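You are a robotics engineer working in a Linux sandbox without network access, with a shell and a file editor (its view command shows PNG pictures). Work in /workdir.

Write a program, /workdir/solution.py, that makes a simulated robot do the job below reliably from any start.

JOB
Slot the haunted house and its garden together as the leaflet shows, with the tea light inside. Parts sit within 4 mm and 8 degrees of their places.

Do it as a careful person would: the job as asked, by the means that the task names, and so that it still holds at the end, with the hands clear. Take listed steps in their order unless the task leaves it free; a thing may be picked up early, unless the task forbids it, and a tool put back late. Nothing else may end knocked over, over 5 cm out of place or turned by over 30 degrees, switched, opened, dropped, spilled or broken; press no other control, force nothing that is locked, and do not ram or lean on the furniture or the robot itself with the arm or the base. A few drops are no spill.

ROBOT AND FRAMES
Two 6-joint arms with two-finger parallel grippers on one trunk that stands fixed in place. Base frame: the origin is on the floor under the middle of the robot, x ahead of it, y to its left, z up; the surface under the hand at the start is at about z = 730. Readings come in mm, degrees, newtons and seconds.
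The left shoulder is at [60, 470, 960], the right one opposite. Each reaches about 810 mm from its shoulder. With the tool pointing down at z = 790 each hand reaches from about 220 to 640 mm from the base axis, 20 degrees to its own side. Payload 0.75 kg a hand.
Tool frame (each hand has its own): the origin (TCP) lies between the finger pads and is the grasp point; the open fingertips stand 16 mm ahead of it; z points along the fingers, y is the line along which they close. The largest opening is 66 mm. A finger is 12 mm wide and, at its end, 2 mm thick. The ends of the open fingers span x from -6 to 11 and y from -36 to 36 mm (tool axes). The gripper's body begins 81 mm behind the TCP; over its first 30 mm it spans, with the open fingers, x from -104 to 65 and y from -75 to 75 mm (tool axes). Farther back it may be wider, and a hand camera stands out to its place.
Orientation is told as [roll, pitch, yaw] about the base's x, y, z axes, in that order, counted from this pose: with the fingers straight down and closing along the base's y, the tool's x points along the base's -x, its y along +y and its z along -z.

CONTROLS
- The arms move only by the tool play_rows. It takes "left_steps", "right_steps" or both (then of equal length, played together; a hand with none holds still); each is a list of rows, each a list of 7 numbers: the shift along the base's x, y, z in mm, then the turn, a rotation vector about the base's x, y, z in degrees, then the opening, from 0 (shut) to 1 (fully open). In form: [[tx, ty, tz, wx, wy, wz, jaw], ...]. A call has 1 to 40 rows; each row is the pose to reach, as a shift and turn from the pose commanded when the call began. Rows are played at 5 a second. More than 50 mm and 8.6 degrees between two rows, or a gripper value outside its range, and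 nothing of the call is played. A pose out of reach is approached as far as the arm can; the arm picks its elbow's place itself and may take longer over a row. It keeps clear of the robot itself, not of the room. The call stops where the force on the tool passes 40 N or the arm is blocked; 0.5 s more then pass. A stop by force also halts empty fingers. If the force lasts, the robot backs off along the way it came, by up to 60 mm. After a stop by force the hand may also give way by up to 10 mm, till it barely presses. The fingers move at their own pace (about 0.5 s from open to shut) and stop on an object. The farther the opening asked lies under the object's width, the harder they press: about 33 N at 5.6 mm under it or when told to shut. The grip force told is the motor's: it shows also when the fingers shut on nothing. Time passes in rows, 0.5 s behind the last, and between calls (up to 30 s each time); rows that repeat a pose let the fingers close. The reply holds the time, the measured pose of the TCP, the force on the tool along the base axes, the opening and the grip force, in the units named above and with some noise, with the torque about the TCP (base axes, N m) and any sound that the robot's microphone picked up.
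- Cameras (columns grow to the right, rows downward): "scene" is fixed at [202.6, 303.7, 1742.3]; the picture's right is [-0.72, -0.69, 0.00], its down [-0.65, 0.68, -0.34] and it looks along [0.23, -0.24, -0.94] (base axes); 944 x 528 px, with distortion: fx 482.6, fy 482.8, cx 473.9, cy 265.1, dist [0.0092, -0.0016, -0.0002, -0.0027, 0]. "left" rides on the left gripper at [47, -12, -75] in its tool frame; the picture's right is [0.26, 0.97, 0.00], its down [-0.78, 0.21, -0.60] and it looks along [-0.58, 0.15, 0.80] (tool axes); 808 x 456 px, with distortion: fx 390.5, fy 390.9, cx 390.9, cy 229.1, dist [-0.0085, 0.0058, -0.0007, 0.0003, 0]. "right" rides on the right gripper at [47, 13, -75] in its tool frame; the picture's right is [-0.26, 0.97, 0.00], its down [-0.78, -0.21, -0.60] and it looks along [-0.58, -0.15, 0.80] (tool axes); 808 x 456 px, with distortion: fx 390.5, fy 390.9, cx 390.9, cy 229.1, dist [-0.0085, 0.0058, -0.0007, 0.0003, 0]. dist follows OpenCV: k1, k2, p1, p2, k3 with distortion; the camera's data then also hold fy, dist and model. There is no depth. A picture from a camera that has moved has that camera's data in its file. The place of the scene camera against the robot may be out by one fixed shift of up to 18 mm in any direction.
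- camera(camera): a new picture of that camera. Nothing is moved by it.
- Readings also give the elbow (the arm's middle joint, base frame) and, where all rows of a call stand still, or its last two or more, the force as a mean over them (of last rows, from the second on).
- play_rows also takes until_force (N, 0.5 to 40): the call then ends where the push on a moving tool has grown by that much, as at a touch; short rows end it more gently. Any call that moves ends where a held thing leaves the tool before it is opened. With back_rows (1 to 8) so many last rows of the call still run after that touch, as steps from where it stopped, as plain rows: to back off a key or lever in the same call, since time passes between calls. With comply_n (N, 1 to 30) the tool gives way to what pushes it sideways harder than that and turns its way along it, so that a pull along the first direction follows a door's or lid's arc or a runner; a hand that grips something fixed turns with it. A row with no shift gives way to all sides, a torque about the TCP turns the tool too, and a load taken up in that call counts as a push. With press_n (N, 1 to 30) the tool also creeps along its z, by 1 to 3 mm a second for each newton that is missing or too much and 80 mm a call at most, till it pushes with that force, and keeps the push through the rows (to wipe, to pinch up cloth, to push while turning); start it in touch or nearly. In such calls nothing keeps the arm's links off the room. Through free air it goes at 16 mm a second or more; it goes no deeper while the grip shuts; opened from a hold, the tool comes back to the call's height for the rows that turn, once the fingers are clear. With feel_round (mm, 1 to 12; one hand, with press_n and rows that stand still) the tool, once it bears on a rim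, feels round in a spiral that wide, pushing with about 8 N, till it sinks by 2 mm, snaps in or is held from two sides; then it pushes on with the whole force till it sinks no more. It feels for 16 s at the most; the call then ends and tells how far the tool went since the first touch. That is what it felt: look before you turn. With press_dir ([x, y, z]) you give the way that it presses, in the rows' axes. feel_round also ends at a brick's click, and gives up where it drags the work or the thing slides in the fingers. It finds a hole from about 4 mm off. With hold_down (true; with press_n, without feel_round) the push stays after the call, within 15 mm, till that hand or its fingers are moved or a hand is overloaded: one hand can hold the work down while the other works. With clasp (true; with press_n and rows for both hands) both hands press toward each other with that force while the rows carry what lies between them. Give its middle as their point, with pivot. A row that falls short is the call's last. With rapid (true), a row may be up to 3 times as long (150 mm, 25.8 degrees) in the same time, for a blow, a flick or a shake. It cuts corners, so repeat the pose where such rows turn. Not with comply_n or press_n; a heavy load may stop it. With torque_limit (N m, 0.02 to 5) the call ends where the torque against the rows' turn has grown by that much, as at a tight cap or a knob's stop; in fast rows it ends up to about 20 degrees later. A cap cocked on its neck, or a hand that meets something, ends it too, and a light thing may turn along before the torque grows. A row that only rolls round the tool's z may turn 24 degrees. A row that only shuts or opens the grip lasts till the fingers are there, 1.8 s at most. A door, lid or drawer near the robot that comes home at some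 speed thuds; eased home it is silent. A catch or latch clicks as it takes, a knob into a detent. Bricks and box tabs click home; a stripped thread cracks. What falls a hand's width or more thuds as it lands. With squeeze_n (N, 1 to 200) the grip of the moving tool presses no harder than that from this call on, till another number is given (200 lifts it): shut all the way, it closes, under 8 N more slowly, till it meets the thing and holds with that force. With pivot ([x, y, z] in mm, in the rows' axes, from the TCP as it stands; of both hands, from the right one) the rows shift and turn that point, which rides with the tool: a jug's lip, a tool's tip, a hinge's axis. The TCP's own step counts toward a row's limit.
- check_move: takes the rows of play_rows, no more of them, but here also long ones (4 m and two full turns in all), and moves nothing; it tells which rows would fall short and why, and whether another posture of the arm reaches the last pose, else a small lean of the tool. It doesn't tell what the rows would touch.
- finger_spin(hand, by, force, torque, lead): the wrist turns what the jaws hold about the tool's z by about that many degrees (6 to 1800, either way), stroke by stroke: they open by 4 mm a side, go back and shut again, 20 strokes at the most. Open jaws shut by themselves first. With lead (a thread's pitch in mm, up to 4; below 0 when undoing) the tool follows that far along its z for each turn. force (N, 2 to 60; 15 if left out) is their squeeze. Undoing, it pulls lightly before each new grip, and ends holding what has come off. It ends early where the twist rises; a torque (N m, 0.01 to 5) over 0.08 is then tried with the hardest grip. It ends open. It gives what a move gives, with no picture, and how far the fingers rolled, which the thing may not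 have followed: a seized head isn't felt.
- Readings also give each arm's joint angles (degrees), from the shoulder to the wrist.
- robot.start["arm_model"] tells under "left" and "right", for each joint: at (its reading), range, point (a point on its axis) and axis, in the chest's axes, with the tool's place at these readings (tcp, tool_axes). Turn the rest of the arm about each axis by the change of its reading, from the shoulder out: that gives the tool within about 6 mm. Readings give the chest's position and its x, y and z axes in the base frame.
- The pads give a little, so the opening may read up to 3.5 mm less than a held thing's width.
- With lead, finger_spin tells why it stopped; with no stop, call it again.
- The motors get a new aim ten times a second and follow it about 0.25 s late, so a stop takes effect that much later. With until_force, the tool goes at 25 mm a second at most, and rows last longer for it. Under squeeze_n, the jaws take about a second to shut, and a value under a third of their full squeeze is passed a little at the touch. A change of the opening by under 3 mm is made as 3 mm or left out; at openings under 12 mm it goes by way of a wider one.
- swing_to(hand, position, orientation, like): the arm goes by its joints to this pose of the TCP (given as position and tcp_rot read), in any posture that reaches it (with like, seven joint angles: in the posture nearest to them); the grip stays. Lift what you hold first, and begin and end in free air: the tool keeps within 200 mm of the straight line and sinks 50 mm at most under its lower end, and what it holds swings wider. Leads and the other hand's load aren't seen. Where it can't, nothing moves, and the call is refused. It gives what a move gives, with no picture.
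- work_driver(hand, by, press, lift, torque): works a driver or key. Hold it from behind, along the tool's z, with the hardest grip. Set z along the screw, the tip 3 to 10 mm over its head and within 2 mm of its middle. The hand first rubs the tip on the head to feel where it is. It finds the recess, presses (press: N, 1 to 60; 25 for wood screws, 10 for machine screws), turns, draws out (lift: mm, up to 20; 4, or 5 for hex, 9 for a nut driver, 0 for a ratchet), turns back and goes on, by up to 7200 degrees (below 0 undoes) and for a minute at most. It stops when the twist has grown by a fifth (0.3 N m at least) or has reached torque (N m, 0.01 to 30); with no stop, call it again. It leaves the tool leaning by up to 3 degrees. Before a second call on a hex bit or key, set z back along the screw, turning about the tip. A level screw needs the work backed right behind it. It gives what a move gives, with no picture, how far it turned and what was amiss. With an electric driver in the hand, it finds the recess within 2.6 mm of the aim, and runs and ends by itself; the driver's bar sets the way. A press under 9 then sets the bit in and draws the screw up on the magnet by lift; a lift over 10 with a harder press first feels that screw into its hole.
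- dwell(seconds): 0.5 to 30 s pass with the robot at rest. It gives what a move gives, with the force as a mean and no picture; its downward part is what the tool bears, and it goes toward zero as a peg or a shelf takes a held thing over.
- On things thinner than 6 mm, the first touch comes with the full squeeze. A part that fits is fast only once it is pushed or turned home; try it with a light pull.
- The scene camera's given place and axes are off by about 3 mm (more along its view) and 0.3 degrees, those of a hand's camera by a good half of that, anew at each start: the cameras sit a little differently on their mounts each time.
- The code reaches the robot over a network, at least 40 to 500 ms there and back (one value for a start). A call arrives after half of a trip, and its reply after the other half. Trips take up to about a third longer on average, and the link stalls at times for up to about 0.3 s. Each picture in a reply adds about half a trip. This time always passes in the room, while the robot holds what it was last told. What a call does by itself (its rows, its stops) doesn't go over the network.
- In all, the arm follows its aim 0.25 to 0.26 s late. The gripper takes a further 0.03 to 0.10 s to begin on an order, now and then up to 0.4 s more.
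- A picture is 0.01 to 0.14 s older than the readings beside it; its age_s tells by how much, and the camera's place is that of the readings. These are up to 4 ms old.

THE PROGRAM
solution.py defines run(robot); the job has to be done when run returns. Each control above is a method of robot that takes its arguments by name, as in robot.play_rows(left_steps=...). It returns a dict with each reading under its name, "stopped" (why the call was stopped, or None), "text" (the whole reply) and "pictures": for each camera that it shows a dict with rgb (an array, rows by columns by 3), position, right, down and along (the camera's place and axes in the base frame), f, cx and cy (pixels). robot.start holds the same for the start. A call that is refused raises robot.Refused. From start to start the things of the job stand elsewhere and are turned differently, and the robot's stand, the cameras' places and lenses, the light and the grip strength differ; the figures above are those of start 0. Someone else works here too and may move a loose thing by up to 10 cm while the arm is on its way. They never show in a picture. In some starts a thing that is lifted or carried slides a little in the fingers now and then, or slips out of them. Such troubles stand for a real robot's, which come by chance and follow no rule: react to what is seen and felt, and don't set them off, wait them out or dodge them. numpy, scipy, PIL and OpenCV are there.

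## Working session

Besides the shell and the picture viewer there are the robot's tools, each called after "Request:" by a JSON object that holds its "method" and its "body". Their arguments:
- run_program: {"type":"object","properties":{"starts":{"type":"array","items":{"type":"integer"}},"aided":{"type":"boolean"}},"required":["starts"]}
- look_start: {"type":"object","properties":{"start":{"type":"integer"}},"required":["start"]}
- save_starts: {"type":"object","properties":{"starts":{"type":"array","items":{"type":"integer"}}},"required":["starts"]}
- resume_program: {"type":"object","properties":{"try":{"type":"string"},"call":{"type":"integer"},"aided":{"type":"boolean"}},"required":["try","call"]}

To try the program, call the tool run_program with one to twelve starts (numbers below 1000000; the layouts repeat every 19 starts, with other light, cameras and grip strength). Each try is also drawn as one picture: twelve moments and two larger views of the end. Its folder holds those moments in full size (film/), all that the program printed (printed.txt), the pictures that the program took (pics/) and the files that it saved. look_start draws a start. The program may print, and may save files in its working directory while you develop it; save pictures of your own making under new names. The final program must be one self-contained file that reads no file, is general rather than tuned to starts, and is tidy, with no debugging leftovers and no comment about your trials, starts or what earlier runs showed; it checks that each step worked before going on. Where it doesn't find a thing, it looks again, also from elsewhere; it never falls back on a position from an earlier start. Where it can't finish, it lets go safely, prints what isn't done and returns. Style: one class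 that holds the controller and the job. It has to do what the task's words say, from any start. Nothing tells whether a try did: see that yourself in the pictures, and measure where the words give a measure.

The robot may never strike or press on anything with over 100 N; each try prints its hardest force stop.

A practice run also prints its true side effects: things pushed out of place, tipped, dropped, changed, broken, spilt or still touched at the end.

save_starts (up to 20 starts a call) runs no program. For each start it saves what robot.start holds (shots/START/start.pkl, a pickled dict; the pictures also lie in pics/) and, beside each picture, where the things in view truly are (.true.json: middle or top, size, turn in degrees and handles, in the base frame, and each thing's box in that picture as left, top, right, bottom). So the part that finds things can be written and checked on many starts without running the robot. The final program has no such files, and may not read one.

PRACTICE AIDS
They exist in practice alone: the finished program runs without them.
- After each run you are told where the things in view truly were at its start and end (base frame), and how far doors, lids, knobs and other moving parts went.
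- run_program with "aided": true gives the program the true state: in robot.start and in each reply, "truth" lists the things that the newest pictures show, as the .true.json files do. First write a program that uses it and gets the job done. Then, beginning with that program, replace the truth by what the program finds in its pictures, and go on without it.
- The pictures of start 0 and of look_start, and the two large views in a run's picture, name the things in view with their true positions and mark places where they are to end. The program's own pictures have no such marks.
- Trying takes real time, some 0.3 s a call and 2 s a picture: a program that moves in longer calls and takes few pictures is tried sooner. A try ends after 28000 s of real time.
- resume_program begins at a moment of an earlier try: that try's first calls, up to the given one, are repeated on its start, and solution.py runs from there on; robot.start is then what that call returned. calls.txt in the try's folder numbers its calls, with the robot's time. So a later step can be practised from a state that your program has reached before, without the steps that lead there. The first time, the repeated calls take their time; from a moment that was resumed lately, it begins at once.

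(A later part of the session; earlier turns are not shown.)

```bash
cd /workdir; cat src/h_job.py
```

```text
    # ---- keeping track of things

    def inspect(self, thing):
        """Whether a thing is about where it is thought to be; looks from another side if need be."""
        arm = self.idle_arm(world(thing)[:3, 3])
        anchors = [thing.parent] if self.is_set(thing) else []
        for _ in range(2):
            self.aim_at(arm, thing, anchors)
            if self.measure([self.look(arm)], [thing], search=24):
                return True
        return False

    def is_set(self, thing):
        return thing.parent is not None and root_of(thing) is self.base

    def seek(self, thing, reach):
        """Looks for a thing that stands by itself: round where it was, then farther out."""
        was, kind, rests = thing.local, thing.kind, thing.kind.rests
        centre = np.r_[carry(was, thing.shape.middle)[:2], self.mat]
        for view in itertools.chain(self.views_round(centre), self.survey_views(centre, reach)):
            searches = [(rests + kind.falls, self.mat - 3)]
            if thing.name not in BOARDS:
                boards = [self.base] + self.racks()
                self.measure([view], [], boards)
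                nearest = min(boards, key=lambda board: length(board.local[:3, 3] - centre))
                searches += [(rests + kind.falls, nearest.local[2, 3])]
            if is_card(thing):
                searches += [([(shift(-thing.home[:3, 3]) @ thing.home, kind.key)], thing.home[2, 3])]
            for search in searches:
                if self.spot(thing, view, *search):
                    attach(thing, self.board_under(thing) if is_card(thing) else None)
                    if self.inspect(thing):
                        return True
                thing.parent, thing.local = None, was
        return False

    def keep_track(self, thing):
        """Makes sure where a thing is. It may have been moved with its board, or by itself."""
        if self.inspect(thing):
            return
        board = root_of(thing)
        if board is not thing and (self.inspect(board) or self.seek(board, 160)):
            if self.inspect(thing):
                return
        loosen(thing)
        if not self.seek(thing, np.inf):
            raise RuntimeError(f"the {thing.name} is nowhere to be seen")

    def watch(self, arm, support):
        """Places a held part against its support, with both cameras."""
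        for _ in range(3):
            if self.measure([self.look(arm), self.look(arm.other)], [arm.held, support]):
                return
            self.aim_at(arm.other, arm.held, [support])
        raise RuntimeError(f"the {arm.held.name} isn't seen over the {support.name}")

    def find_in_hand(self, arm, then=None):
        """Sees with the other camera how a part lies in the fingers; it may have swivelled."""
        part, pose = arm.held, arm.held.local
        for swivels in ([0], sorted(range(-90, 91, 15), key=abs)):
            self.aim_at(arm.other, part, then=then)
            view = self.look(arm.other)
            for part.local in turn(Y, np.array(swivels)) @ pose:
                if self.measure([view], [part], (), 30, [(part, LOOSE_PLAY), self.freedom(part)]):
                    return
            part.local = pose
        raise RuntimeError(f"the {part.name} isn't seen in the {arm.side} hand")

    def like_turn(self, part, goal):
        """Of a goal's turns in which a part looks alike, the one nearest to the part's."""
        goals = goal @ part.kind.turns
        return goals[length(step_of(inverse(goals) @ world(part))[:, 3:]).argmin()]

    def offset_from(self, part, goal):
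        return step_of(inverse(self.like_turn(part, goal)) @ world(part))

    def has_entered(self, part, task):
        offset = self.offset_from(part, self.goal_of(task))
        room = 2.5 + offset[2] / 30 * bool(task.guide) + 5 * (task.name == "roof")
        return offset[2] < task.depth - 2 and length(offset[:2]) < room and length(offset[3:]) < 15

    def sits_in_place(self, part, task):
        """Whether a part is well within its bounds, both on its support and over the base."""
        for goal in (self.goal_of(task), self.ideal_of(task)):
            offset = self.offset_from(part, goal)
            middle = carry(moved(offset), part.shape.middle) - part.shape.middle
            spin = offset[3:5] if part.name == "tea light" else offset[3:]
            if max(length(middle), length(offset[:3])) > 3.5 or offset[2] > 2 or length(spin) > 6:
                return False
        return True

    # ---- taking hold, and letting go

    def way_out(self, arm, hand, obstacles):
        """A pose near a given one that has more room, and a free straight way from it."""
        ways, lengths = unit([Z, Z - hand[:3, 2] * 1.01, -hand[:3, 2]]), np.arange(6, 80, 6)
        poses = (shift(ways[:, None] * lengths[:, None]) @ hand).reshape(-1, 4, 4)
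        gaps = gaps_between(gripper(round(arm.width)), poses, obstacles, 14)
        gaps = np.where(joint_room(joints_for(arm.side, poses)) > -4, gaps, -99).reshape(3, -1)
        worth = gaps + 5 * np.sqrt(np.clip(np.minimum.accumulate(gaps, axis=1) + 1, 0, 9)) - lengths / 20
        worth += 3 * np.minimum(1, np.minimum.accumulate(gaps, axis=1))
        return poses[worth.argmax()]

    def grip(self, arm, part, style, hold):
        """Closes the fingers on a part, with the hand at a pose in the part's frame."""
        giver = self.holder_of(part)
        self.set_opening(arm, style.opening)
        obstacles = self.obstacles(None) + (self.bodies(giver) if giver else [])
        above = inverse(world(part)) @ shift(7 * style.pinch * Z) @ world(part) @ hold
        stand_off = inverse(world(part)) @ self.way_out(arm, world(part) @ above, obstacles)
        self.travel(arm, joints_for(arm.side, world(part) @ stand_off))
        free = [(part, GIVEN_PLAY)] if giver else None
        if not self.measure([self.look(arm)], [], [part], 24, free) and not giver:
            raise RuntimeError(f"the {part.name} isn't where it was")
        poses = between(world(part) @ stand_off, world(part) @ above,
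                        (0, 0, 0.1, 0.25, 0.4, 0.55, 0.7, 0.8, 0.9, 0.96, 1))
        if style.pinch:
            self.trace(arm, np.vstack([poses, straddling(world(part) @ hold, style)]), True)
            self.glide(arm, shift(-0.7 * Z) @ world(arm.hand), touching=True)
        else:
            self.trace(arm, poses)
        arm.opening, arm.style = 0, style
        self.send(arm, [arm.command], squeeze_n=style.squeeze)
        if not self.holds_on(arm) or arm.width > style.opening - 1.5:
            self.let_go(arm, style.opening)
            raise RuntimeError(f"the {arm.side} hand missed the {part.name}")

    def holds_on(self, arm):
        return arm.width > max(0.8, arm.style.width - 7)

    def carry_off(self, arm, part, grasp):
        arm.held, arm.grip.local = part, PADS
        part.parent, part.local = arm.grip, inverse(grasp @ PADS)

    def let_go(self, arm, opening):
        """Eases off, opens the fingers and draws them clear."""
        self.glide(arm, world(arm.hand), touching=True)
        arm.held = None
        self.set_opening(arm, opening)
        obstacles = self.obstacles(None) + self.bodies(arm.other)
        self.glide(arm, self.way_out(arm, world(arm.hand), obstacles), 3)

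    def lift(self, arm, board):
        """Lifts a gripped part; a card is rocked as it rises, lest its board come along."""
        part, hand = arm.held, world(arm.hand)
        rises = np.r_[0, 0, 0, 0, np.linspace(0.5, 13, 14), 17, 22, 27, LIFT]
        rocks = np.sin(np.arange(len(rises)) * np.pi / 2) * (rises < 11) * 0.6 * is_card(part)
        rocking = about(world(part)[:3, 3], turn(Z, rocks))
        self.trace(arm, shift(rises[:, None] * Z) @ rocking @ hand, True)
        if board and not (self.measure([self.look(arm)], [], [board]) or self.inspect(board)):
            self.glide(arm, hand, 2, True)
            self.let_go(arm, arm.style.opening)
            attach(part, board)
            raise RuntimeError(f"the {board.name} came along with the {part.name}")

    def drag(self, board, goal):
        """Slides the base by its rim, or a rack by one of its cards."""
        self.keep_track(board)
        handles = [board] if board is self.base else [t for t in self.things if t.parent is board]
        motion, options = goal @ inverse(board.local), []
        for handle in handles:
            for start in self.starts(handle)[:2]:
                holds = start.twists @ start.style.grasps
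                hands = world(handle) @ holds
                costs = (start.costs + awkwardness(start.arm.side, motion @ hands, LIFT)
                         + (hands[:, 2, 3] - self.mat) / 20
                         + length(hands[:, :2, 3] - board.local[:2, 3]) / 50)
                options.append((costs.min(), start.arm, handle, holds[costs.argmin()]))
        cost, arm, handle, hold = min(options, key=lambda option: option[0])
        if not np.isfinite(cost):
            raise RuntimeError(f"no hand can slide the {board.name}")
        self.grip(arm, handle, handle.kind.styles[0], hold)
        aim = world(arm.hand)
        for _ in range(2):
            start, rest = world(arm.hand), goal[:3, 3] - board.local[:3, 3]
            swing = (heading(goal[:2, 0]) - heading(board.local[:2, 0]) + 180) % 360 - 180
            if length(rest[:2]) < 5 and abs(swing) < 3:
                break
            aim = shift(rest * (1, 1, 0)) @ about(board.local[:3, 3], turn(Z, swing)) @ aim
            self.glide(arm, aim, 2.5, True)
            gone = world(arm.hand) @ inverse(start)
            gone = shift((world(arm.hand) - start)[:3, 3] * (1, 1, 0)) @ about(start[:3, 3], turn(Z, heading(gone[:2, 0])))
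            board.local = gone @ board.local
            if not self.measure([self.look(arm)], [], [board], 24):
                break
        self.let_go(arm, arm.style.opening)
        for thing in [board] + self.loose_parts():
            if gaps_between(board.shape, board.local[None], [thing])[0] < 3:
                self.keep_track(thing)

    def hand_over(self, giver, posture, take):
        taker, part = giver.other, giver.held
        self.travel(giver, posture)
        self.find_in_hand(giver, joints_for(taker.side, world(part) @ take @ BACKED_OFF))
        self.grip(taker, part, part.kind.styles[0], take)
        self.carry_off(taker, part, take)
        self.let_go(giver, giver.style.opening)

    # ---- setting a part

    def carry_through(self, arm, goal, poses):
        """Takes a held part through poses over a goal; tells how high above it the part ends."""
        self.trace(arm, goal @ poses @ inverse(self.in_hand(arm)), True)
        return (inverse(goal) @ world(arm.held))[2, 3]

    def nest(self, arm, goal, entry, attempt):
        """Works the held part's foot into its hole, by the handiest corner or by the next one."""
        part, obstacles = arm.held, self.obstacles(arm.held) + self.bodies(arm.other)

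        def cost(corner):
            poses = goal @ nesting(part.kind.peg, corner, entry)[(6, 19), :]
            hands = poses @ inverse(self.in_hand(arm))
            gap = min(gaps_between(gripper(round(arm.width)), hands, obstacles, 10).min(),
                      7 + gaps_between(part.shape, poses[:1], obstacles, 10)[0])
            lever = abs(inverse(self.in_hand(arm))[0, 3] - corner[0] * part.kind.peg.toe[0])
            return strain(joints_for(arm.side, hands)).sum() + 12 / max(0.1, gap) + lever / 30

        rated = sorted((cost(corner), corner) for corner in itertools.product((-1, 1), repeat=2))
        handy = [corner for price, corner in rated if price <= rated[0][0] + 6]
        poses = nesting(part.kind.peg, handy[attempt % len(handy)], entry, 1 + attempt / 8)
        now = inverse(goal) @ world(part)
        return self.carry_through(arm, goal, np.vstack([between(now, poses[0], (0, 0.5)), poses]))

    def work_down(self, arm, goal, sway):
        """Lowers the held part in short stretches, swaying it, for as long as it sinks."""
        rise, beat = (inverse(goal) @ world(arm.held))[2, 3], np.arange(11) * np.pi / 2
        sways = sway * np.minimum(1, np.arange(11)[::-1] / 3)
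        while True:
            rises = np.linspace(rise - 1, max(rise - 14, -2.5), 11)
            poses = (shift(np.c_[sways * np.sin(beat * 0.6), sways * np.sin(beat), rises])
                     @ turn(Z, 0.5 * sways * np.sin(beat * 0.75)))
            rise = self.carry_through(arm, goal, poses)
            if rises[-1] < -2 or rise > rises[-1] + 7:
                return

    def true_up(self, arm, goal):
        """Slides the roof along its ridge, by itself or by the part in its chimney."""
        aim = shift(0.5 * Z) @ world(arm.hand)
        for _ in range(5):
            self.glide(arm, aim, 1, True)
            miss = (inverse(goal) @ world(arm.held))[1, 3]
            if abs(miss) < 0.7:
                return
            aim = shift(-miss * goal[:3, 1]) @ aim

    def seat(self, arm, task):
        """Brings a held part over its place and works it home, while the other hand watches."""
        part, support, entry = arm.held, self.named(task.on), task.depth
        guide = self.named(task.guide or task.on)
        twist = self.holds(part, self.goal_of(task), self.as_held(arm), task)[arm.side].twists[0]
        entered = self.has_entered(part, task)
        if not entered:
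            hover = shift((entry + HOVER) * Z) @ self.goal_of(task) @ twist
            self.travel(arm, joints_for(arm.side, hover @ inverse(self.in_hand(arm))))
        self.aim_at(arm.other, part, [support if entered else guide])
        self.watch(arm, support if entered else guide)
        for attempt in range(6):
            goal = self.goal_of(task) @ twist
            before, entered = self.offset_from(part, goal), self.has_entered(part, task)
            if not entered and part.kind.peg and entry:
                entered = self.nest(arm, goal, entry, attempt) < entry - 1.5
            elif not entered:
                mouth = self.like_turn(part, world(guide) @ turn(Z, 90)) if task.guide else goal
                heights = np.r_[before[2], max(before[2], entry + 8), entry + 6, entry + 4]
                self.carry_through(arm, mouth, shift(heights[:, None] * Z))
                entered = True
            ideal = self.like_turn(part, self.ideal_of(task))
            if entered:
                self.work_down(arm, ideal, min(attempt / 2, 1.5))
            if entered and task.slides:
                self.true_up(arm, ideal)
            self.watch(arm, support if self.has_entered(part, task) else guide)
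            offset = self.offset_from(part, self.goal_of(task))
            at_rest = abs(offset[2] - before[2]) < 0.8
            if task.slides and attempt < 3 and abs(self.offset_from(part, self.ideal_of(task))[1]) > 1.6:
                continue
            if offset[2] < (2.2 if at_rest else 1.2) and length(offset[:2]) < 2.5:
                return
        raise RuntimeError(f"the {part.name} doesn't go home")

    def release(self, arm, support):
        part = arm.held
        attach(part, support)
        part.play = SLOTTED_PLAY if support else LOOSE_PLAY
        openings = (arm.style.opening, (arm.style.opening + arm.style.snug) // 2)
        roomy = [opening for opening in openings
                 if crowding(world(arm.hand)[None], LIFT, opening, self.obstacles(part))[0] < 1.5]
        self.let_go(arm, max(roomy + [arm.style.snug]))
        if not self.measure([self.look(arm.other)], [part]):
            self.keep_track(part)

    def make_room(self, part, task, cost):
        """Slides a rack if that makes a part in it or behind it much easier to fetch."""
        rack = min(self.racks(), key=lambda rack: length((world(part) - rack.local)[:3, 3]))
        if (min(start.costs.min() for start in self.starts(part)) > 5 + 5 * lies_flat(part)
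                and any(thing.parent is rack and not lies_flat(thing) for thing in self.things)):
            pose = self.best_rack_pose(rack, part, task, cost)
            if pose is not None:
                self.drag(rack, pose)
                return True
        return False

    def advance(self, part, task):
        """Does the next thing that brings a part nearer to its place."""
        plan, holder = self.plan(part, task), self.holder_of(part)
        if not holder and self.make_room(part, task, plan.cost):
            return
        if not np.isfinite(plan.cost):
            raise RuntimeError(f"no grasp takes the {part.name} to its place")
        arm, style = plan.start.arm, plan.start.style
        if not holder:
            board, grasp = part.parent, style.grasps[plan.index]
            self.grip(arm, part, style, plan.start.twists[plan.index] @ grasp)
            self.carry_off(arm, part, grasp)
            if not (plan.way == "straight" and self.has_entered(part, task)):
                self.lift(arm, None if style.pinch else board)
        if plan.way == "handover":
            self.hand_over(arm, plan.posture, plan.take)
        elif plan.way == "stopover":
            self.seat(arm, plan.task)
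            self.release(arm, self.base if is_card(part) else None)
        else:
            self.seat(arm, task)
            self.release(arm, self.named(task.on))

    def recover(self, task):
        """After a mishap: draws the hands clear, and sees what they still hold."""
        for arm in self.arms:
            part = arm.held
            if part and not self.holds_on(arm):
                loosen(part)
                low = carry(part.local, part.shape.cloud)[:, 2].min()
                arm.held, part.local = None, shift((self.mat + 2 - low) * Z) @ part.local
            if not arm.held:
                self.let_go(arm, max(arm.opening, min(FULL_OPENING, round(arm.width) + 16)))
        for arm in filter(lambda arm: arm.held, self.arms):
            low = carry(world(arm.held), arm.held.shape.cloud)[:, 2].min()
            rise = np.clip(self.goal_of(task)[2, 3] + task.depth + LIFT - low, 1, task.depth + LIFT)
            self.glide(arm, shift(rise * Z) @ world(arm.hand), 3, True)
            self.take_command(arm)
            self.find_in_hand(arm)
            self.keep_track(self.named(task.on))

    def persist(self, action, task):
        """Repeats an action till it tells that it is done, and recovers from mishaps on the way."""
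        shaken = False
        for _ in range(12):
            try:
                if shaken:
                    self.recover(task)
                shaken = False
                if action():
                    return
            except Exception as mishap:
                print(f"At the {task.name}: {mishap}.")
                shaken = True
        raise RuntimeError(f"the {task.name} doesn't get to its place")

    def set_part(self, task):
        taken = [part for number, part in self.set_parts.items() if number != task.number]
        part = max((thing for thing in self.things
                    if thing.name == task.name and not any(thing is other for other in taken)),
                   key=lambda thing: abs(world(thing)[1, 3]))

        def is_home():
            return not self.holder_of(part) and self.sits_in_place(part, task)

        def go_on():
            if not self.holder_of(part):
                self.keep_track(part)
            if not is_home():
                self.advance(part, task)
            return is_home()

        self.persist(go_on, task)
        attach(part, self.named(task.on))
        self.set_parts[task.number] = part

    def place_base(self):
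        pose = self.best_base_pose()
        if pose is not None:
            self.drag(self.base, pose)
        return True

    def check_work(self):
        """Looks the set parts over from both sides, and strikes off those that have shifted."""
        views, shifted = [], []
        for arm in self.arms:
            self.aim_at(arm, self.base)
            views.append(self.look(arm))
            self.park(arm)
        for task in LEAFLET[1:]:
            part = self.set_parts[task.number]
            if not (self.measure(views, [part], search=0) and self.sits_in_place(part, task)
                    or self.inspect(part) and self.sits_in_place(part, task)):
                shifted.append((task, part))
        for task, part in shifted:
            if not (task.slides and self.has_entered(part, task)
                    and any(other.on == task.name for other, _ in shifted)):
                del self.set_parts[task.number]
        return True

    def get_ready(self):
        if not self.things:
            for arm in self.arms:
                self.take_command(arm)
            self.find_base()
        if self.mat is None:
            self.calibrate()
        self.survey()
        return True

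    def assemble(self):
        for _ in range(3):
            for task in LEAFLET:
                if task.number not in self.set_parts:
                    if len(self.set_parts) == 1:
                        self.persist(self.place_base, task)
                    self.set_part(task)
            self.persist(self.check_work, LEAFLET[-1])
            if len(self.set_parts) == len(LEAFLET):
                return

    def put_down(self, arm):
        """Lays a held part on the mat, where there is room."""
        part, hand = arm.held, world(arm.hand)
        low = min(carry(world(part), part.shape.cloud)[:, 2].min(), hand[2, 3] - FINGERTIP)
        steps = grid(range(280, 520, 20), range(-400, 401, 20), [self.mat + LIFT])
        steps -= (*hand[:2, 3], low)
        joints = joints_for(arm.side, shift(steps[np.argsort(length(steps))]) @ hand)
        joints = joints[joint_room(joints) > 0]
        self.travel(arm, *joints[self.clearance(arm, joints, self.obstacles(part)) > LIFT - 8][:5])
        self.glide(arm, shift((1 - LIFT) * Z) @ world(arm.hand), 3, True)
        loosen(part)
        self.let_go(arm, arm.style.opening)

    def run(self):
        try:
            self.persist(self.get_ready, LEAFLET[0])
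            self.assemble()
        except RuntimeError as mishap:
            print(f"Stopping: {mishap}.")
        for arm in self.arms:
            try:
                if arm.held:
                    self.put_down(arm)
                self.park(arm)
            except Exception as mishap:
                print(f"The {arm.side} hand isn't clear: {mishap}.")
        undone = [task.name for task in LEAFLET if task.number not in self.set_parts]
        print("Not done: " + ", ".join(undone) + "." if undone else "All parts are in their places.")


def run(robot):
    HouseBuilder(robot).run()
```

```bash
cd /workdir; cat src/e_space.py
```

```text
# ---------------------------------------------------------- parts and grasps

ROOMY, LIFT, HOVER = 60.0, 30.0, 13.0
BOARDS = ("base", "rack", "leaflet")


def distance_to(model, points):
    """About how far points of a model's frame lie outside it."""
    points = points.astype(np.float32)
    gaps = [functools.reduce(np.maximum, (points @ plane[:3] + plane[3]
                                          for plane in planes.astype(np.float32)))
            for planes in model.blocks]
    if model.sheet is not None:
        beside = -on_sheet(model.sheet, points[..., 0], points[..., 2])
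        gaps.append(np.hypot(np.maximum(np.abs(points[..., 1]) - CARD / 2, 0), np.maximum(beside, 0)))
    return functools.reduce(np.minimum, gaps)


def gaps_between(model, poses, obstacles, enough=ROOMY):
    """For each pose of a model, its distance from the nearest obstacle, up to enough."""
    gaps = np.full(len(poses), float(enough))
    for obstacle in obstacles:
        relative = inverse(world(obstacle)) @ poses
        distance = distance_to(obstacle.shape, carry(relative, model.middle[None])[:, 0])
        near = np.flatnonzero((distance < model.radius + gaps) & (gaps > 0))
        for chunk in np.array_split(near, 1 + len(near) // 200) if len(near) else ():
            distance = distance_to(obstacle.shape, carry(relative[chunk], model.centres))
            bound = np.minimum(gaps[chunk], (distance + model.reaches).min(1))
            rows, bunches = np.nonzero(distance - model.reaches < bound[:, None])
            found = distance_to(obstacle.shape, carry(relative[chunk[rows]], model.bunches[bunches]))
            np.minimum.at(gaps, chunk[rows], (found - model.paddings[bunches]).min(-1))
    return gaps


def floor_at(z):
    below = Record(blocks=[np.array([[0, 0, 1, 0]])], sheet=None)
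    return frame("floor", None, shift(z * Z), shape=below)


STAND = frame("stand", shape=Record(blocks=[np.array([[1, 0, 0, -180], [0, 0, 1, -840]])], sheet=None))


def crowding(hands, rise, opening, obstacles):
    """A cost for how near a gripper comes to things as it rises from each pose."""
    gaps = np.full(len(hands), 11.5)
    for height in np.linspace(0, rise, 2 + int(rise / 25)):
        free = gaps > 0
        gaps[free] = np.minimum(gaps[free], gaps_between(
            gripper(opening), shift(height * Z) @ hands[free], obstacles, 11.5))
    return np.where(gaps > 0, 12 / (np.abs(gaps) + 0.5) - 1, np.inf)


def awkwardness(side, hands, rise):
    """A cost for an arm's postures as it rises from each pose."""
    low, high = (strain(joints_for(side, shift(height * Z) @ hands)) for height in (0, rise))
    return low + 0.3 * high + (angle_between(hands[:, :3, 2], -Z) / 50) ** 2


def varied(poses, costs, count):
    """The indices of the cheapest poses, leaving out those much like a cheaper one."""
    order = np.argsort(costs)[:np.isfinite(costs).sum()]
    cells = np.c_[poses[order, :3, 3] / 10, poses[order, :3, 2] * 5, poses[order, :3, 0]].round()
    return order[np.sort(np.unique(cells, axis=0, return_index=True)[1])][:count]


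def grasps_at(points, yaws, bite, leans=np.arange(0, 360, 5)):
    """Tool poses round closing axes that pass through points; the tips reach bite beyond."""
    approach = turn(Y, leans) @ TOOL_DOWN @ shift((-2.5, 0, bite - FINGERTIP))
    axes = shift(np.array(points, float))[:, None] @ turn(Z, np.array(yaws, float))
    return (axes[:, :, None] @ approach).reshape(-1, 4, 4)


def style(width, grasps, costs=0, slack=16, squeeze=200, pinch=False):
    """A way to hold a thing that is so wide between the fingers: its grasps, and their costs."""
    return Record(width=width, grasps=grasps, costs=costs + np.zeros(len(grasps)), pinch=pinch,
                  opening=min(FULL_OPENING, round(width + slack)), snug=round(width + 5),
                  squeeze=squeeze)


def by_faces(model):
    """The grasps by a card's faces that keep enough of it between the pads, even if it sags."""
    pitch = max(4.0, model.radius / 12)
    points = grid(np.arange(-13, 14) * pitch, [0], np.arange(-4, 115, pitch))
    grasps = grasps_at(points[on_sheet(model.sheet, points[:, 0], points[:, 2]) > 1], [0], 5)

    def covered(across, along, sag=0):
        spots = carry(grasps, grid(across, [0], along))
        return (on_sheet(model.sheet, spots[..., 0], spots[..., 2] + sag) > 0).mean(1)

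    pads, sagged = (covered((-2.5, 2.5, 7.5), range(-3, 16, 3), sag) for sag in (0, 12))
    good = ((pads > 0.48) & (covered((-2.5, 2.5, 7.5), (10, 14)) > 0.8)
            & (covered([2.5], (-10, -30)) == 0))
    centres = carry(grasps, [(2.5, 0, 8)])[:, 0]
    costs = (5 * (1 - pads) ** 2 + 2 * (1 - sagged) ** 2 + length(centres - model.middle) / 80
             + np.abs(centres[:, 0]) / 25)
    return style(CARD, grasps[good], costs[good])


def by_edges(model):
    """The gentle pinches by two edges that lift a card where it lies flat: a style for each width."""
    leans, across, along = np.arange(-45, 46, 15), np.arange(-6, 7, 2), np.arange(-90, 90, 0.5)
    raised = np.tile(6 * np.abs(np.sin(np.radians(leans))), 2)[:, None] * Z
    hands, found = shift(raised) @ grasps_at([-CARD / 2 * Z], (0, 180), 0, leans), {}
    for angle, offset in grid(np.arange(0, 180, 15), np.arange(-51, 52, 3)):
        strip = shift(model.middle) @ turn(X, 90) @ turn(Z, angle) @ shift(offset * X)
        points = carry(strip, grid(across, along, [0]))
        inside = (on_sheet(model.sheet, points[:, 0], points[:, 2]) > 0).reshape(len(across), -1)
        ends = np.flatnonzero(np.diff(inside.any(0)))
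        for first, last in itertools.product(ends[::2], ends[1::2]):
            width, bearing = 3 * round((last - first) / 6), inside[:, (first + 2, last - 1)]
            opposed = across[bearing.all(1)]
            if 9 <= width < FULL_OPENING and len(opposed) and abs(opposed.mean()) < 4.5:
                cost = (6 - 3 * bearing.mean() + abs(opposed.mean()) / 4 + abs(offset) / 15
                        + max(0, width - 52) / 4)
                middle = strip @ shift((along[first] + along[last] + 0.5) / 2 * Y)
                found.setdefault(width, []).append((middle @ hands, np.full(len(hands), cost)))
    return [style(width, *map(np.concatenate, zip(*pinches)), squeeze=6, pinch=True)
            for width, pinches in found.items()]


def straddling(hand, style):
    """The poses by which open fingers come down on the ground at both sides of a flat card. Where
    it barely fits between them, one comes down first and pushes it clear of the other."""
    aside = max(0, 5.5 - (style.opening - style.width) / 2)
    stages = [(aside, 7, 1), (aside, -1.5, 1), (-aside, -1.5, 1), (-aside, -3, 0), (-aside, -3, 0)]
    sideways, heights, tilts = (np.interp(np.arange(23), (0, 7, 14, 20, 22), values)
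                                for values in zip(*stages))
    leaning = about((0, style.opening / 2, FINGERTIP), turn(X, 1.3 * aside * tilts))
    return shift(heights[:, None] * Z) @ hand @ shift(sideways[:, None] * Y) @ leaning


def peg(toe, tilts, inset, overrun):
    """How a part finds its hole: tilted so that one toe is lowest, it comes down so far inside
    the hole's corner, and slides so far against that corner."""
    return Record(toe=np.array(toe), tilts=np.array(tilts), inset=np.array(inset),
                  overrun=np.array(overrun))


def tab_peg(model):
    foot = np.abs(model.cloud[model.cloud[:, 2] < 1 - TAB, 0]).max(initial=0)
    tilt = np.degrees(1.25 / foot) if foot > 20 else 0
    return peg((foot, CARD / 2, -TAB), (tilt, 12), (0, 1.8), (0, 3)) if foot else None


def block_peg(half_width, bottom):
    return peg((half_width, half_width, bottom), (7, 7), (4, 4), (2.7, 2.7))


def nesting(peg, corner, entry, sweep=1.0):
    """The poses over its place by which a peg comes down, slides into a corner, and rights itself."""
    inset, overrun = np.array([-peg.inset, peg.overrun]) * corner * sweep
    stages = [(0, 0, entry + HOVER, 0), (*inset, entry + 3, 1), (*inset, entry - 2.5, 1),
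              (*overrun, entry - 2.7, 1), (*overrun / 2, entry - 5, 0.4), (0, 0, entry - 6, 0)]
    steps = np.array([np.interp(np.arange(31), (0, 6, 11, 19, 26, 30), values)
                      for values in zip(*stages)]).T
    tilts = steps[:, 3:] * peg.tilts * corner
    return shift(steps[:, :3]) @ about(peg.toe * (*corner, 1),
                                       turn(X, -tilts[:, 1]) @ turn(Y, tilts[:, 0]))


def resting(model, tilt, key):
    """How a thing rests on a level top after a tilt, and the colour that gives it away there."""
    pose = moved((0, 0, 0, *tilt))
    pivot = carry(pose, key.point if key else model.middle)
    return shift(-np.r_[pivot[:2], carry(pose, model.cloud)[:, 2].min()]) @ pose, key


def kind(model, turns, styles=(), peg=None, key=None, falls=()):
    """What things of one kind share: they look alike after each of so many turns about their z,
    are held in those styles, the usual one first, and may lie tilted in those ways after a fall."""
    return Record(shape=model, turns=turn(Z, np.arange(turns) * 360 / turns), styles=styles,
                  peg=peg, key=key, rests=[resting(model, 0 * Z, key)],
                  falls=[resting(model, tilt, key) for tilt in falls])


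def part_kind(model, turns, styles, *traits, **more):
    """A kind, without the grasps in which the open gripper would touch the part itself."""
    for way in styles:
        gaps = gaps_between(gripper(way.opening), way.grasps, [frame("part", shape=model)], 8)
        free = gaps > (min(2, (way.opening - way.width) / 2 - 1.5) if way.pinch else 5)
        way.grasps, way.costs = way.grasps[free], way.costs[free]
    return kind(model, turns, [way for way in styles if len(way.grasps)], *traits, **more)


def card_kind(model):
    key = key_colour(model.colour, model.middle[2], model.radius / 2, 0.2)
    found = part_kind(model, 2, [by_faces(model), *by_edges(model)], tab_peg(model), key, [90 * X])
    found.rests = []
    return found


def kinds():
    def stacked(width, heights, bite, yaws=(0,), rising_cost=0, **more):
        grasps = grasps_at([(0, 0, z) for z in heights], yaws, bite)
        costs = rising_cost * (np.array(heights) - heights[0])
        return [style(width, grasps, np.repeat(costs, len(grasps) // len(heights)), **more)]

    leans = np.arange(-40, 41, 5)
    rims = np.vstack([grasps_at([(-142.25, 50, -1.5)], (90, 270), 3.5, leans),
                      grasps_at([(-116, 84.25, -1.5)], (0, 180), 3.5, leans)])
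    found = {
        **{name: card_kind(model) for name, model in cards().items()},
        "tea light": part_kind(tea_light(), 24, stacked(36, (12, 14), 5, rising_cost=0.35),
                               block_peg(12.7, 0), falls=[90 * Y]),
        "roof": part_kind(roof(), 2, stacked(20, (66, 70, 74, 78), 8, (0, 90), 0.15),
                          key=key_colour(BRICK, 78, 8, 0.5), falls=[90 * X, 118 * Y]),
        "tower": part_kind(tower(), 4, stacked(36, range(20, 105, 12), 9), block_peg(18, 0)),
        "cap": part_kind(cap(), 4, stacked(43.2, (6, 8), 6, squeeze=15), block_peg(13, -9),
                         key_colour(ORANGE, 25, 12, 0.4), [52 * Y, 113 * Y]),
        "base": kind(garden(), 1, [style(15.5, rims, slack=30)], key=key_colour(GREEN, 0, 70, 0.25)),
        "rack": kind(slab(82.5, 120.5, WOOD, GRAIN), 2, key=key_colour(WOOD, 0, 60, 0.4)),
        "leaflet": kind(leaflet(), 1)}
    found["tower"].rests.append(resting(tower(), 90 * Y, key_colour(YELLOW, 66, 36, 0.015)))
    return found


def is_card(thing):
    return thing.shape.sheet is not None


def lies_flat(thing):
    return is_card(thing) and abs(world(thing)[2, 1]) > 0.5


def give_of(part, pose, seated):
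    """How a grasp may be off a part's true pose: a card leans in its slot, a loose solid
    swivels in the closing fingers."""
    if is_card(part) and abs(pose[2, 1]) < 0.5:
        return about(-TAB / 2 * Z, turn(X, np.array([0, -2.5, 2.5])))
    return turn(Z, np.array([0.0] if seated or len(part.kind.turns) != 4 else [0, -14, 14]))


def reach_costs(part):
    """Roughly, how awkward it is for each arm to take a part from above."""
    hands = world(part) @ part.kind.turns[:, None] @ part.kind.styles[0].grasps[::5]
    hands = hands[hands[..., 2, 2] < -0.55]
    return [awkwardness(side, hands, LIFT).min(initial=99) for side in MIRROR]


def at(x, y, z, yaw=0):
    return shift((x, y, z)) @ turn(Z, yaw)


def step(name, on, place, depth, guide=None, slides=False, numbers=itertools.count()):
    """A part, what it is set on, its place there, and how far it goes into that place. It may be
    guided there by a part that it crosses, and it may be free to slide along the roof's ridge."""
    return Record(name=name, on=on, place=place, depth=depth, guide=guide, slides=slides,
                  number=next(numbers))


LEAFLET = [
    step("tea light", "base", at(-15, 38, -4), 4),
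    step("window wall", "base", at(-15, 72, 0), TAB),
    step("door wall", "base", at(-15, 4, 0), TAB),
    step("side wall", "base", at(-57, 38, 0, 90), 62),
    step("side wall", "base", at(27, 38, 0, 90), 62),
    step("roof", "base", at(-15, 38, 55.5), 12, slides=True),
    step("bat", "roof", at(0, 0, 84.4), TAB, slides=True),
    step("tower", "base", at(-116, 50, -10), 10),
    step("cap", "tower", at(0, 0, 114), 9),
    step("black tree", "base", at(98, 52, 0), TAB),
    step("brown tree", "base", at(98, 52, 0, 90), 102, guide="black tree"),
    step("gravestone", "base", at(56, -38, 0), TAB),
    step("gravestone", "base", at(116, -38, 0), TAB),
    step("pumpkin", "base", at(-62, -38, 0), TAB),
    step("ghost", "base", at(-118, -38, 0), TAB),
    step("fence", "base", at(-95, -82, 0), TAB),
    step("fence", "base", at(84, -82, 0), TAB),
]
```

```bash
cd /workdir; sed -n 335,410p runs/025_start73/trace.txt | cut -c1-200
```

```text
(no output)
```

```bash
cd /workdir; wc -l runs/025_start73/trace.txt; cut -c1-220 runs/025_start73/trace.txt | sed -n 1,110p
```

```text
196 runs/025_start73/trace.txt
   308 c104  TASK 1 window wall cpu 5
   308 c104  > set_part window wall
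   308 c104   > keep_track window wall
   308 c104    > inspect window wall
   308 c104     > aim_at left window wall
   317 c105      f l 17 miss [-0.7 -0.9  1. ] [ 0.11 -0.16 -0.    0.17  0.19 -0.36] q [ 16  20  96 -35  49 -66] F [1.1, -0.9, 1.9] w 65.9
   317 c106     M25 ok [38] 977/0.88 | window wall 271/0.93 [ 0.1  0.3 -0.9  0.3 -0.3  0.1] | rack 144/1.00 [ 0.2 -1.4 -1.5  0.6 -0.2 -0. ]
   317 c106   OFF window wall [ 344.1  -103.01   -1.39    0.25   -0.46   -1.76]
   317 c106   > advance window wall window wall
   317 c106    PLAN window wall left straight 2.2  tcp [ 7.  0. 99.] dir [-0.42  0.   -0.91]
   317 c106    > grip left window wall 
   329 c109     f l 40 miss [-0.9  2.2 -1.5] [-0.18  0.06  0.15 -0.17  0.07 -0.21] q [-4 50 51 25 83 82] F [-1.6, 0.0, 0.5] w 18.7
   329 c110     M26 ok [39] 408/0.89 | window wall 149/0.83 [ 0.6  1.7 -0.4 -0.3  0.3 -0.1] | rack 52/1.00 [-1.8  0.6  0.  -0.4  0.1 -0.2]
   332 c111     f l 11 miss [ 0.2  0.4 -2. ] [-0.05  0.43 -0.43 -0.01  0.26  0.12] q [-3 51 54 26 78 81] F [-1.1, 0.4, 0.9] w 18.7
   333 c112    OFF window wall [ 345.5  -102.39   -4.57   -0.02   -0.12   -1.63]
   333 c112    > lift left rack
   339 c113     f l 22 miss [ 1.3 -0.3 -0.1] [ 0.18  0.06 -0.22 -0.43 -0.25  0.37] q [-3 49 52 25 81 83] F [-0.1, -0.2, -3.6] w 2.0
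   339 c114     M27 ok [40] 248/0.87 | rack 45/1.00 [ 0.3  0.9  0.1 -0.3  0.1  0. ]
   345 c115    f l 24 miss [-0.3 -1.5  0.1] [ 0.12  0.25 -0.49 -0.01  0.27  0.01] q [ 35  50  51  22  66 119] F [0.6, -1.2, 1.6] w 2.0
   345 c115    > aim_at right window wall
   350 c116     f r 17 miss [-0.3 -1.  -0.2] [-0.07 -0.19  0.45  0.33 -0.34 -0.53] q [45 35 82 24 35 -9] F [-3.6, -3.7, 0.6] w 65.9
   350 c118    M28 ok [41, 42] 1411/0.95 | window wall 96/0.93 332/0.97 [ 0.4  0.3  2.8 -0.1  0.2 -0.1] | base 371/0.96 555/0.93 [-1.4 -0.9 -0.8 -0.1 -0.1 -0. ]
   350 c118    grip left [ 0.54  0.39 -2.88  0.01  0.18  0.17]
   355 c119    f l 14 miss [-1.5  0.4 -0.9] [ 0.12 -0.09  0.25 -0.29  0.02  0.37] q [ 37  40  76  22  41 112] F [0.0, -0.4, 1.4] w 2.0
   355 c119    at [  1.2   1.7   5.8 -11.9   2.   -0.2] aim [  0.4  -0.    6.8 -12.    2.2  -0.2]
   361 c120    f l 28 miss [ 1.4 -0.5  5.3] [-0.02 -0.68  0.4   0.06 -0.57  0.58] q [ 35  51  53  23  62 119] F [-7.6, 5.2, 2.5] w 2.0
   361 c120    at [-2.2 -3.9  8.3 -0.4  0.5  0.8] aim [-0.8 -1.7  3.   0.   0.   0. ]
   361 c120    EXP D window_wall 0 [1 1] [-2.2 -3.9  8.3 -0.4  0.5  0.8] drift [ 0.4  0.3  2.8 -0.1  0.2 -0.1]
   363 c121    f l 3 miss [2.9 0.4 4.3] [-0.08 -0.33 -0.14 -0.31 -0.33  0.18] q [ 34  49  51  22  66 120] F [0.7, -0.6, -1.6] w 2.0
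   363 c121    at [-0.1 -4.2 34.3 -0.7  0.2  0.3] aim [ 0. -0. 30.  0.  0. -0.]
   364 c122    f l 3 miss [-0.5  0.5 -0.6] [ 0.06  0.02 -0.01 -0.29  0.19  0.21] q [ 35  50  52  22  65 119] F [-0.5, -0.1, 0.8] w 2.0
   364 c122    at [ 1.1  0.6 21.3  0.1 -0.3  0. ] aim [ 0.  0. 22.  0.  0.  0.]
   364 c124    M29 ok [43, 44] 1406/0.95 | window wall 95/0.93 327/0.96 [ 0.2  0.1 -0.2  0.  -0.1  0. ] | base 385/0.96 540/0.94 [ 0.3  0.1  0.  -0.1 -0.  -0. ]
   364 c124    grip left [ 0.5   0.42 -2.72 -0.01  0.06  0.15]
   374 c125    EXP B window_wall 0 [1 1] [-1.8 -3.9 12.8 -0.5  0.4  0.5] drift [ 0.6  0.3  2.7 -0.1  0.1 -0.1]
   375 c126    f l 3 miss [2.7 1.5 1. ] [-0.09 -0.3   0.36 -0.46 -0.71  0.23] q [ 34  49  52  22  65 119] F [1.7, -1.0, -2.9] w 2.0
   375 c126    at [ 1.5 -3.9 31.1 -0.7 -0.1  0.5] aim [ 0.  0. 30.  0.  0.  0.]
   377 c127    f l 3 miss [-0.2 -0.4 -1. ] [ 0.16 -0.1   0.35 -0.33 -0.49  0.15] q [ 35  50  52  22  64 119] F [1.1, -0.3, 1.7] w 2.0
   377 c127    at [-0.1 -0.3 21.  -0.3 -0.2  0.1] aim [ 0.  0. 22.  0.  0.  0.]
   377 c129    M30 ok [45, 46] 1389/0.95 | window wall 92/0.88 328/0.98 [ 0.7 -0.1  0.  -0.  -0.5 -0. ] | base 368/0.97 543/0.94 [ 0.1  0.1 -0.   0.  -0.   0. ]
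   377 c129    grip left [ 0.56  0.39 -2.7   0.01 -0.41  0.18]
   381 c130    f l 12 miss [-0.6  0.2 -2. ] [ 0.02 -0.03  0.49  0.19 -0.52 -0.27] q [ 35  43  68  25  50 112] F [2.2, -1.0, 1.3] w 2.0
   381 c130    at [ 0.5  1.5  7.9 -6.1  2.3 -0.1] aim [ 0.4  1.1  9.8 -6.   2.2 -0.1]
   399 c131    ODD play_rows {'the left tool went since the first touch': [-0.9, 0.6, -1.7]}
   400 c132    felt [ 0.9  1.3 -1.3 -6.   2.3 -0.2]
   402 c133    f l 9 miss [ 1.8 -0.5  4.6] [-0.05 -0.34 -0.16 -0.01 -0.08  0.34] q [ 34  50  55  24  61 117] F [-8.1, 5.3, 3.9] w 2.0
   402 c133    at [-0.2 -1.1  0.4 -0.3  0.3  0.4] aim [ 0.9  1.3 -4.3  0.  -0.   0. ]
   402 c133    > work_down left
   406 c134     f l 11 miss [2.5 0.4 2.7] [-0.27 -0.09 -0.2   0.41 -0.08  0.24] q [ 34  51  54  24  61 117] F [-0.1, 1.8, 7.6] w 2.0
   406 c134     at [-0.6 -2.5  0.3  0.   0.5  0.6] aim [ 0.   0.  -2.5  0.   0.   0. ]
   406 c134    EXP E window_wall 1 [1 1] [-0.2 -1.1  0.4 -0.3  0.3  0.4] drift [ 1.3  0.3  2.7 -0.1 -0.4 -0.2]
   407 c135    f l 2 miss [-0.9 -0.2  0.3] [ 0.11 -0.07  0.02 -0.2   0.14  0.3 ] q [ 34  51  54  24  61 117] F [3.5, -2.0, 0.5] w 2.0
   407 c135    > lift left
   412 c136     f l 22 miss [ 3.  -1.   0.2] [ 0.02  0.35 -0.7  -0.34 -0.23  0.27] q [ 34  49  51  23  65 120] F [0.9, -0.3, -3.3] w 2.0
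   414 c137    f l 3 miss [ 0.4  0.7 -1.4] [-0.11 -0.21  0.76  0.28 -0.75 -0.13] q [ 34  49  53  23  65 119] F [8.0, -5.4, -2.2] w 2.0
   414 c137    at [ 0.3 -0.5 28.6 -0.1  0.3  0.3] aim [ 0.  0. 30.  0. -0.  0.]
   415 c138    f l 3 miss [ 0.1  1.1 -1.4] [-0.08 -0.05  0.34  0.01 -0.22 -0.27] q [ 34  49  53  23  64 118] F [0.9, -0.7, 0.7] w 2.0
   415 c138    at [ 1.2 -0.1 20.6 -0.  -0.1 -0.1] aim [ 0.  0. 22.  0.  0.  0.]
   415 c140    M31 ok [47, 48] 1394/0.95 | window wall 95/0.93 326/0.97 [ 3.9  0.   0.7 -0.  -2.5  0. ] | base 360/0.96 557/0.93 [-2.  -0.6  0.  -0.  -0.   0.1]
   415 c140    grip left [ 0.99  0.43 -3.23  0.04 -2.91  0.15]
   424 c141    f l 33 miss [ 0.2 -1.1  3.9] [ 0.18 -0.58  0.39 -0.25 -0.54  0.28] q [ 34  49  58  27  59 114] F [-6.2, 4.1, 0.6] w 2.0
   424 c141    at [-1.4 -1.2  6.9 -0.6  0.1  0.2] aim [0. 0. 3. 0. 0. 0.]
   424 c141    > work_down left
   427 c142     f l 11 miss [-0.3  0.   2.6] [-0.05 -0.32  0.16  0.21  0.09 -0.08] q [ 34  49  58  27  59 114] F [-2.4, 1.6, 3.8] w 2.0
   427 c142     at [-0.4  0.4  0.1  0.   0.2 -0. ] aim [ 0.   0.  -2.5  0.   0.   0. ]
   427 c142    EXP A window_wall 1 [1 1] [-1.4 -1.2  6.9 -0.6  0.1  0.2] drift [ 5.2  0.3  3.4 -0.1 -2.9 -0.1]
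   428 c143    f l 2 miss [0.3 0.3 1.3] [-0.05 -0.04 -0.19 -0.03  0.27 -0.02] q [ 34  49  58  27  59 114] F [-3.9, 2.7, -1.6] w 2.0
   428 c143    > lift left
   434 c144     f l 22 miss [ 3.8  1.2 -0.6] [-0.19  0.31 -0.5  -0.32 -0.21 -0.05] q [ 33  48  55  26  62 116] F [1.0, -1.1, -2.5] w 2.0
   435 c145    f l 3 miss [-0.3  1.4 -1.9] [-0.09 -0.03  0.39  0.03 -0.15  0.19] q [ 33  47  56  26  62 116] F [8.0, -5.3, -0.6] w 2.0
   435 c145    at [ 1.6  0.7 28.1  0.3 -0.1  0.3] aim [ 0. -0. 30. -0. -0.  0.]
   437 c146    f l 3 miss [-0.1  1.   0.5] [-0.12 -0.26  0.45  0.22 -0.19 -0.4 ] q [ 33  48  57  27  61 115] F [1.3, -0.5, 1.0] w 2.0
   437 c146    at [ 0.8  0.  22.5 -0.1  0.1 -0.1] aim [ 0.  0. 22.  0.  0.  0.]
   437 c148    M32 ok [49, 50] 1390/0.95 | window wall 91/0.91 332/0.97 [ 1.7 -0.   0.   0.  -1.1 -0. ] | base 357/0.96 556/0.94 [0.1 0.3 0.2 0.  0.  0. ]
   437 c148    grip left [ 1.09  0.42 -3.19  0.03 -4.05  0.16]
   446 c149    EXP G window_wall 0 [1 1] [ 0.9 -3.2  9.9 -0.8  0.1  0.2] drift [ 7.   0.3  3.5 -0.1 -4.1 -0.1]
   448 c150    f l 3 miss [ 1.8 -0.1  2. ] [ 0.06 -0.31  0.2  -0.37 -0.67  0.31] q [ 33  47  57  27  61 115] F [0.1, -0.5, -3.4] w 2.0
   448 c150    at [-0.3 -3.  32.  -0.7  0.   0.4] aim [ 0.  0. 30.  0.  0.  0.]
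   449 c151    f l 3 miss [-1.5  1.8  0. ] [ 0.04 -0.73  1.31 -0.2  -0.76 -0.18] q [ 33  47  59  28  60 114] F [0.7, 0.5, 1.8] w 2.0
   449 c151    at [ 2.1  0.9 22.  -0.3 -0.2  0.1] aim [ 0.  0. 22.  0.  0.  0.]
   449 c153    M33 ok [51, 52] 1375/0.95 | window wall 92/0.93 328/0.95 [ 0.2 -0.   0.  -0.  -0.1  0. ] | base 348/0.95 555/0.93 [ 0.  -0.3  0.1  0.  -0.  -0. ]
   449 c153    grip left [ 1.1   0.42 -3.2   0.04 -4.16  0.15]
   458 c154    EXP F window_wall 0 [1 1] [ 0.2 -2.8 11.5 -0.7  0.4  0.1] drift [ 7.1  0.3  3.5 -0.1 -4.2 -0.1]
   460 c155    f l 3 miss [0.3 1.6 1.8] [-0.06 -0.87  1.36  0.01 -1.16 -0.13] q [ 33  46  58  28  60 115] F [0.2, 0.5, -2.6] w 2.0
   460 c155    at [ 1.3 -1.4 31.9 -0.6  0.2  0.5] aim [ 0.  0. 30. -0.  0.  0.]
   461 c156    f l 3 miss [-0.1  1.3 -2.1] [-0.04 -0.03  0.4  -0.15 -0.29 -0.24] q [ 33  48  58  28  60 114] F [-0.4, 0.4, 1.8] w 2.0
   461 c156    at [ 1.6 -0.2 19.9 -0.1 -0.2 -0.1] aim [ 0.  0. 22.  0.  0.  0.]
   461 c158    M34 ok [53, 54] 1375/0.95 | window wall 93/0.92 332/0.97 [ 0.6  0.   0.1  0.  -0.4 -0. ] | base 345/0.95 553/0.93 [-0.1  0.1 -0.1  0.  -0.   0. ]
   461 c158    grip left [ 1.19  0.41 -3.22  0.02 -4.58  0.15]
   470 c159    EXP C window_wall 0 [1 1] [-0.3 -4.2 13.6 -0.8  0.1  0.1] drift [ 7.7  0.3  3.6 -0.1 -4.6 -0.1]
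   472 c160    f l 3 miss [2.4 0.6 0.9] [-0.09 -0.09  0.01 -0.21 -0.46 -0.02] q [ 33  47  57  28  61 114] F [-0.2, -0.3, -2.7] w 2.0
   472 c160    at [ 0.5 -3.3 30.9 -0.5  0.1  0.2] aim [-0.  0. 30. -0.  0.  0.]
   474 c161    f l 3 miss [ 0.2  0.7 -0.3] [ 0.01 -0.39  0.83 -0.05 -0.85 -0.08] q [ 33  47  59  28  59 113] F [0.5, -1.2, 1.8] w 2.0
   474 c161    at [ 0.6 -0.9 21.7 -0.4  0.1  0.3] aim [ 0.  0. 22.  0.  0.  0.]
   474 c163    M35 ok [55, 56] 1358/0.95 | window wall 91/0.91 331/0.96 [ 0.  -0.  -0.1 -0.  -0.1 -0. ] | base 326/0.95 560/0.93 [ 0.1  0.1 -0.  -0.   0.  -0. ]
   474 c163    grip left [ 1.25  0.4  -3.08  0.01 -4.66  0.17]
   483 c164    EXP B window_wall 0 [1 1] [ 0.3 -3.9 11.3 -0.8  0.2  0. ] drift [ 7.8  0.3  3.5 -0.1 -4.7 -0.1]
   484 c165    f l 3 miss [2.8 0.5 1.1] [-0.08 -0.11  0.03 -0.23 -0.6   0.18] q [ 33  47  57  28  60 114] F [1.5, -1.0, -2.4] w 2.0
   484 c165    at [ 0.3 -3.8 31.1 -0.6  0.1  0.5] aim [ 0. -0. 30. -0. -0.  0.]
   486 c166    f l 3 miss [-0.9 -0.3 -2.1] [ 0.08 -0.02  0.45  0.08 -0.43  0.11] q [ 33  47  58  29  60 114] F [2.5, -0.5, 0.7] w 2.0
   486 c166    at [-0.2  1.1 19.9  0.1 -0.   0.2] aim [ 0.  0. 22.  0.  0.  0.]
   486 c168    M36 ok [57, 58] 1358/0.95 | window wall 95/0.95 333/0.97 [ 0.8 -0.  -0.  -0.  -0.5 -0. ] | base 328/0.95 554/0.93 [-0.1  0.1 -0.   0.  -0.   0. ]
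   486 c168    grip left [ 1.25  0.4  -3.09  0.02 -5.13  0.2 ]
   495 c169    EXP G window_wall 0 [1 1] [-0.7 -3.7 10.8 -1.   0.2  0.2] drift [ 8.5  0.2  3.6 -0.1 -5.1 -0.2]
   496 c170    f l 3 miss [ 3.  -0.6  1.3] [ 0.01  0.06 -0.33 -0.31 -0.5   0.08] q [ 33  47  58  29  60 114] F [-0.4, 0.2, -3.4] w 2.0
   496 c170    at [-0.9 -4.3 31.3 -0.8  0.1  0.2] aim [ 0.  0. 30. -0.  0.  0.]
   498 c171    f l 3 miss [-0.4  0.6 -0.3] [-0.06 -0.16  0.39  0.17 -0.2  -0.19] q [ 33  47  59  29  59 113] F [0.9, -1.2, 2.0] w 2.0
   498 c171    at [ 0.5  0.4 21.7  0.   0.1  0. ] aim [ 0.  0. 22.  0.  0.  0.]
   498 c173    M37 ok [59, 60] 1360/0.95 | window wall 94/0.94 336/0.97 [-0.  0.  0.  0.  0.  0.] | base 326/0.95 558/0.93 [-0.2 -0.2  0.1  0.  -0.  -0. ]
   498 c173    grip left [ 1.24  0.41 -3.1   0.02 -5.11  0.17]
```

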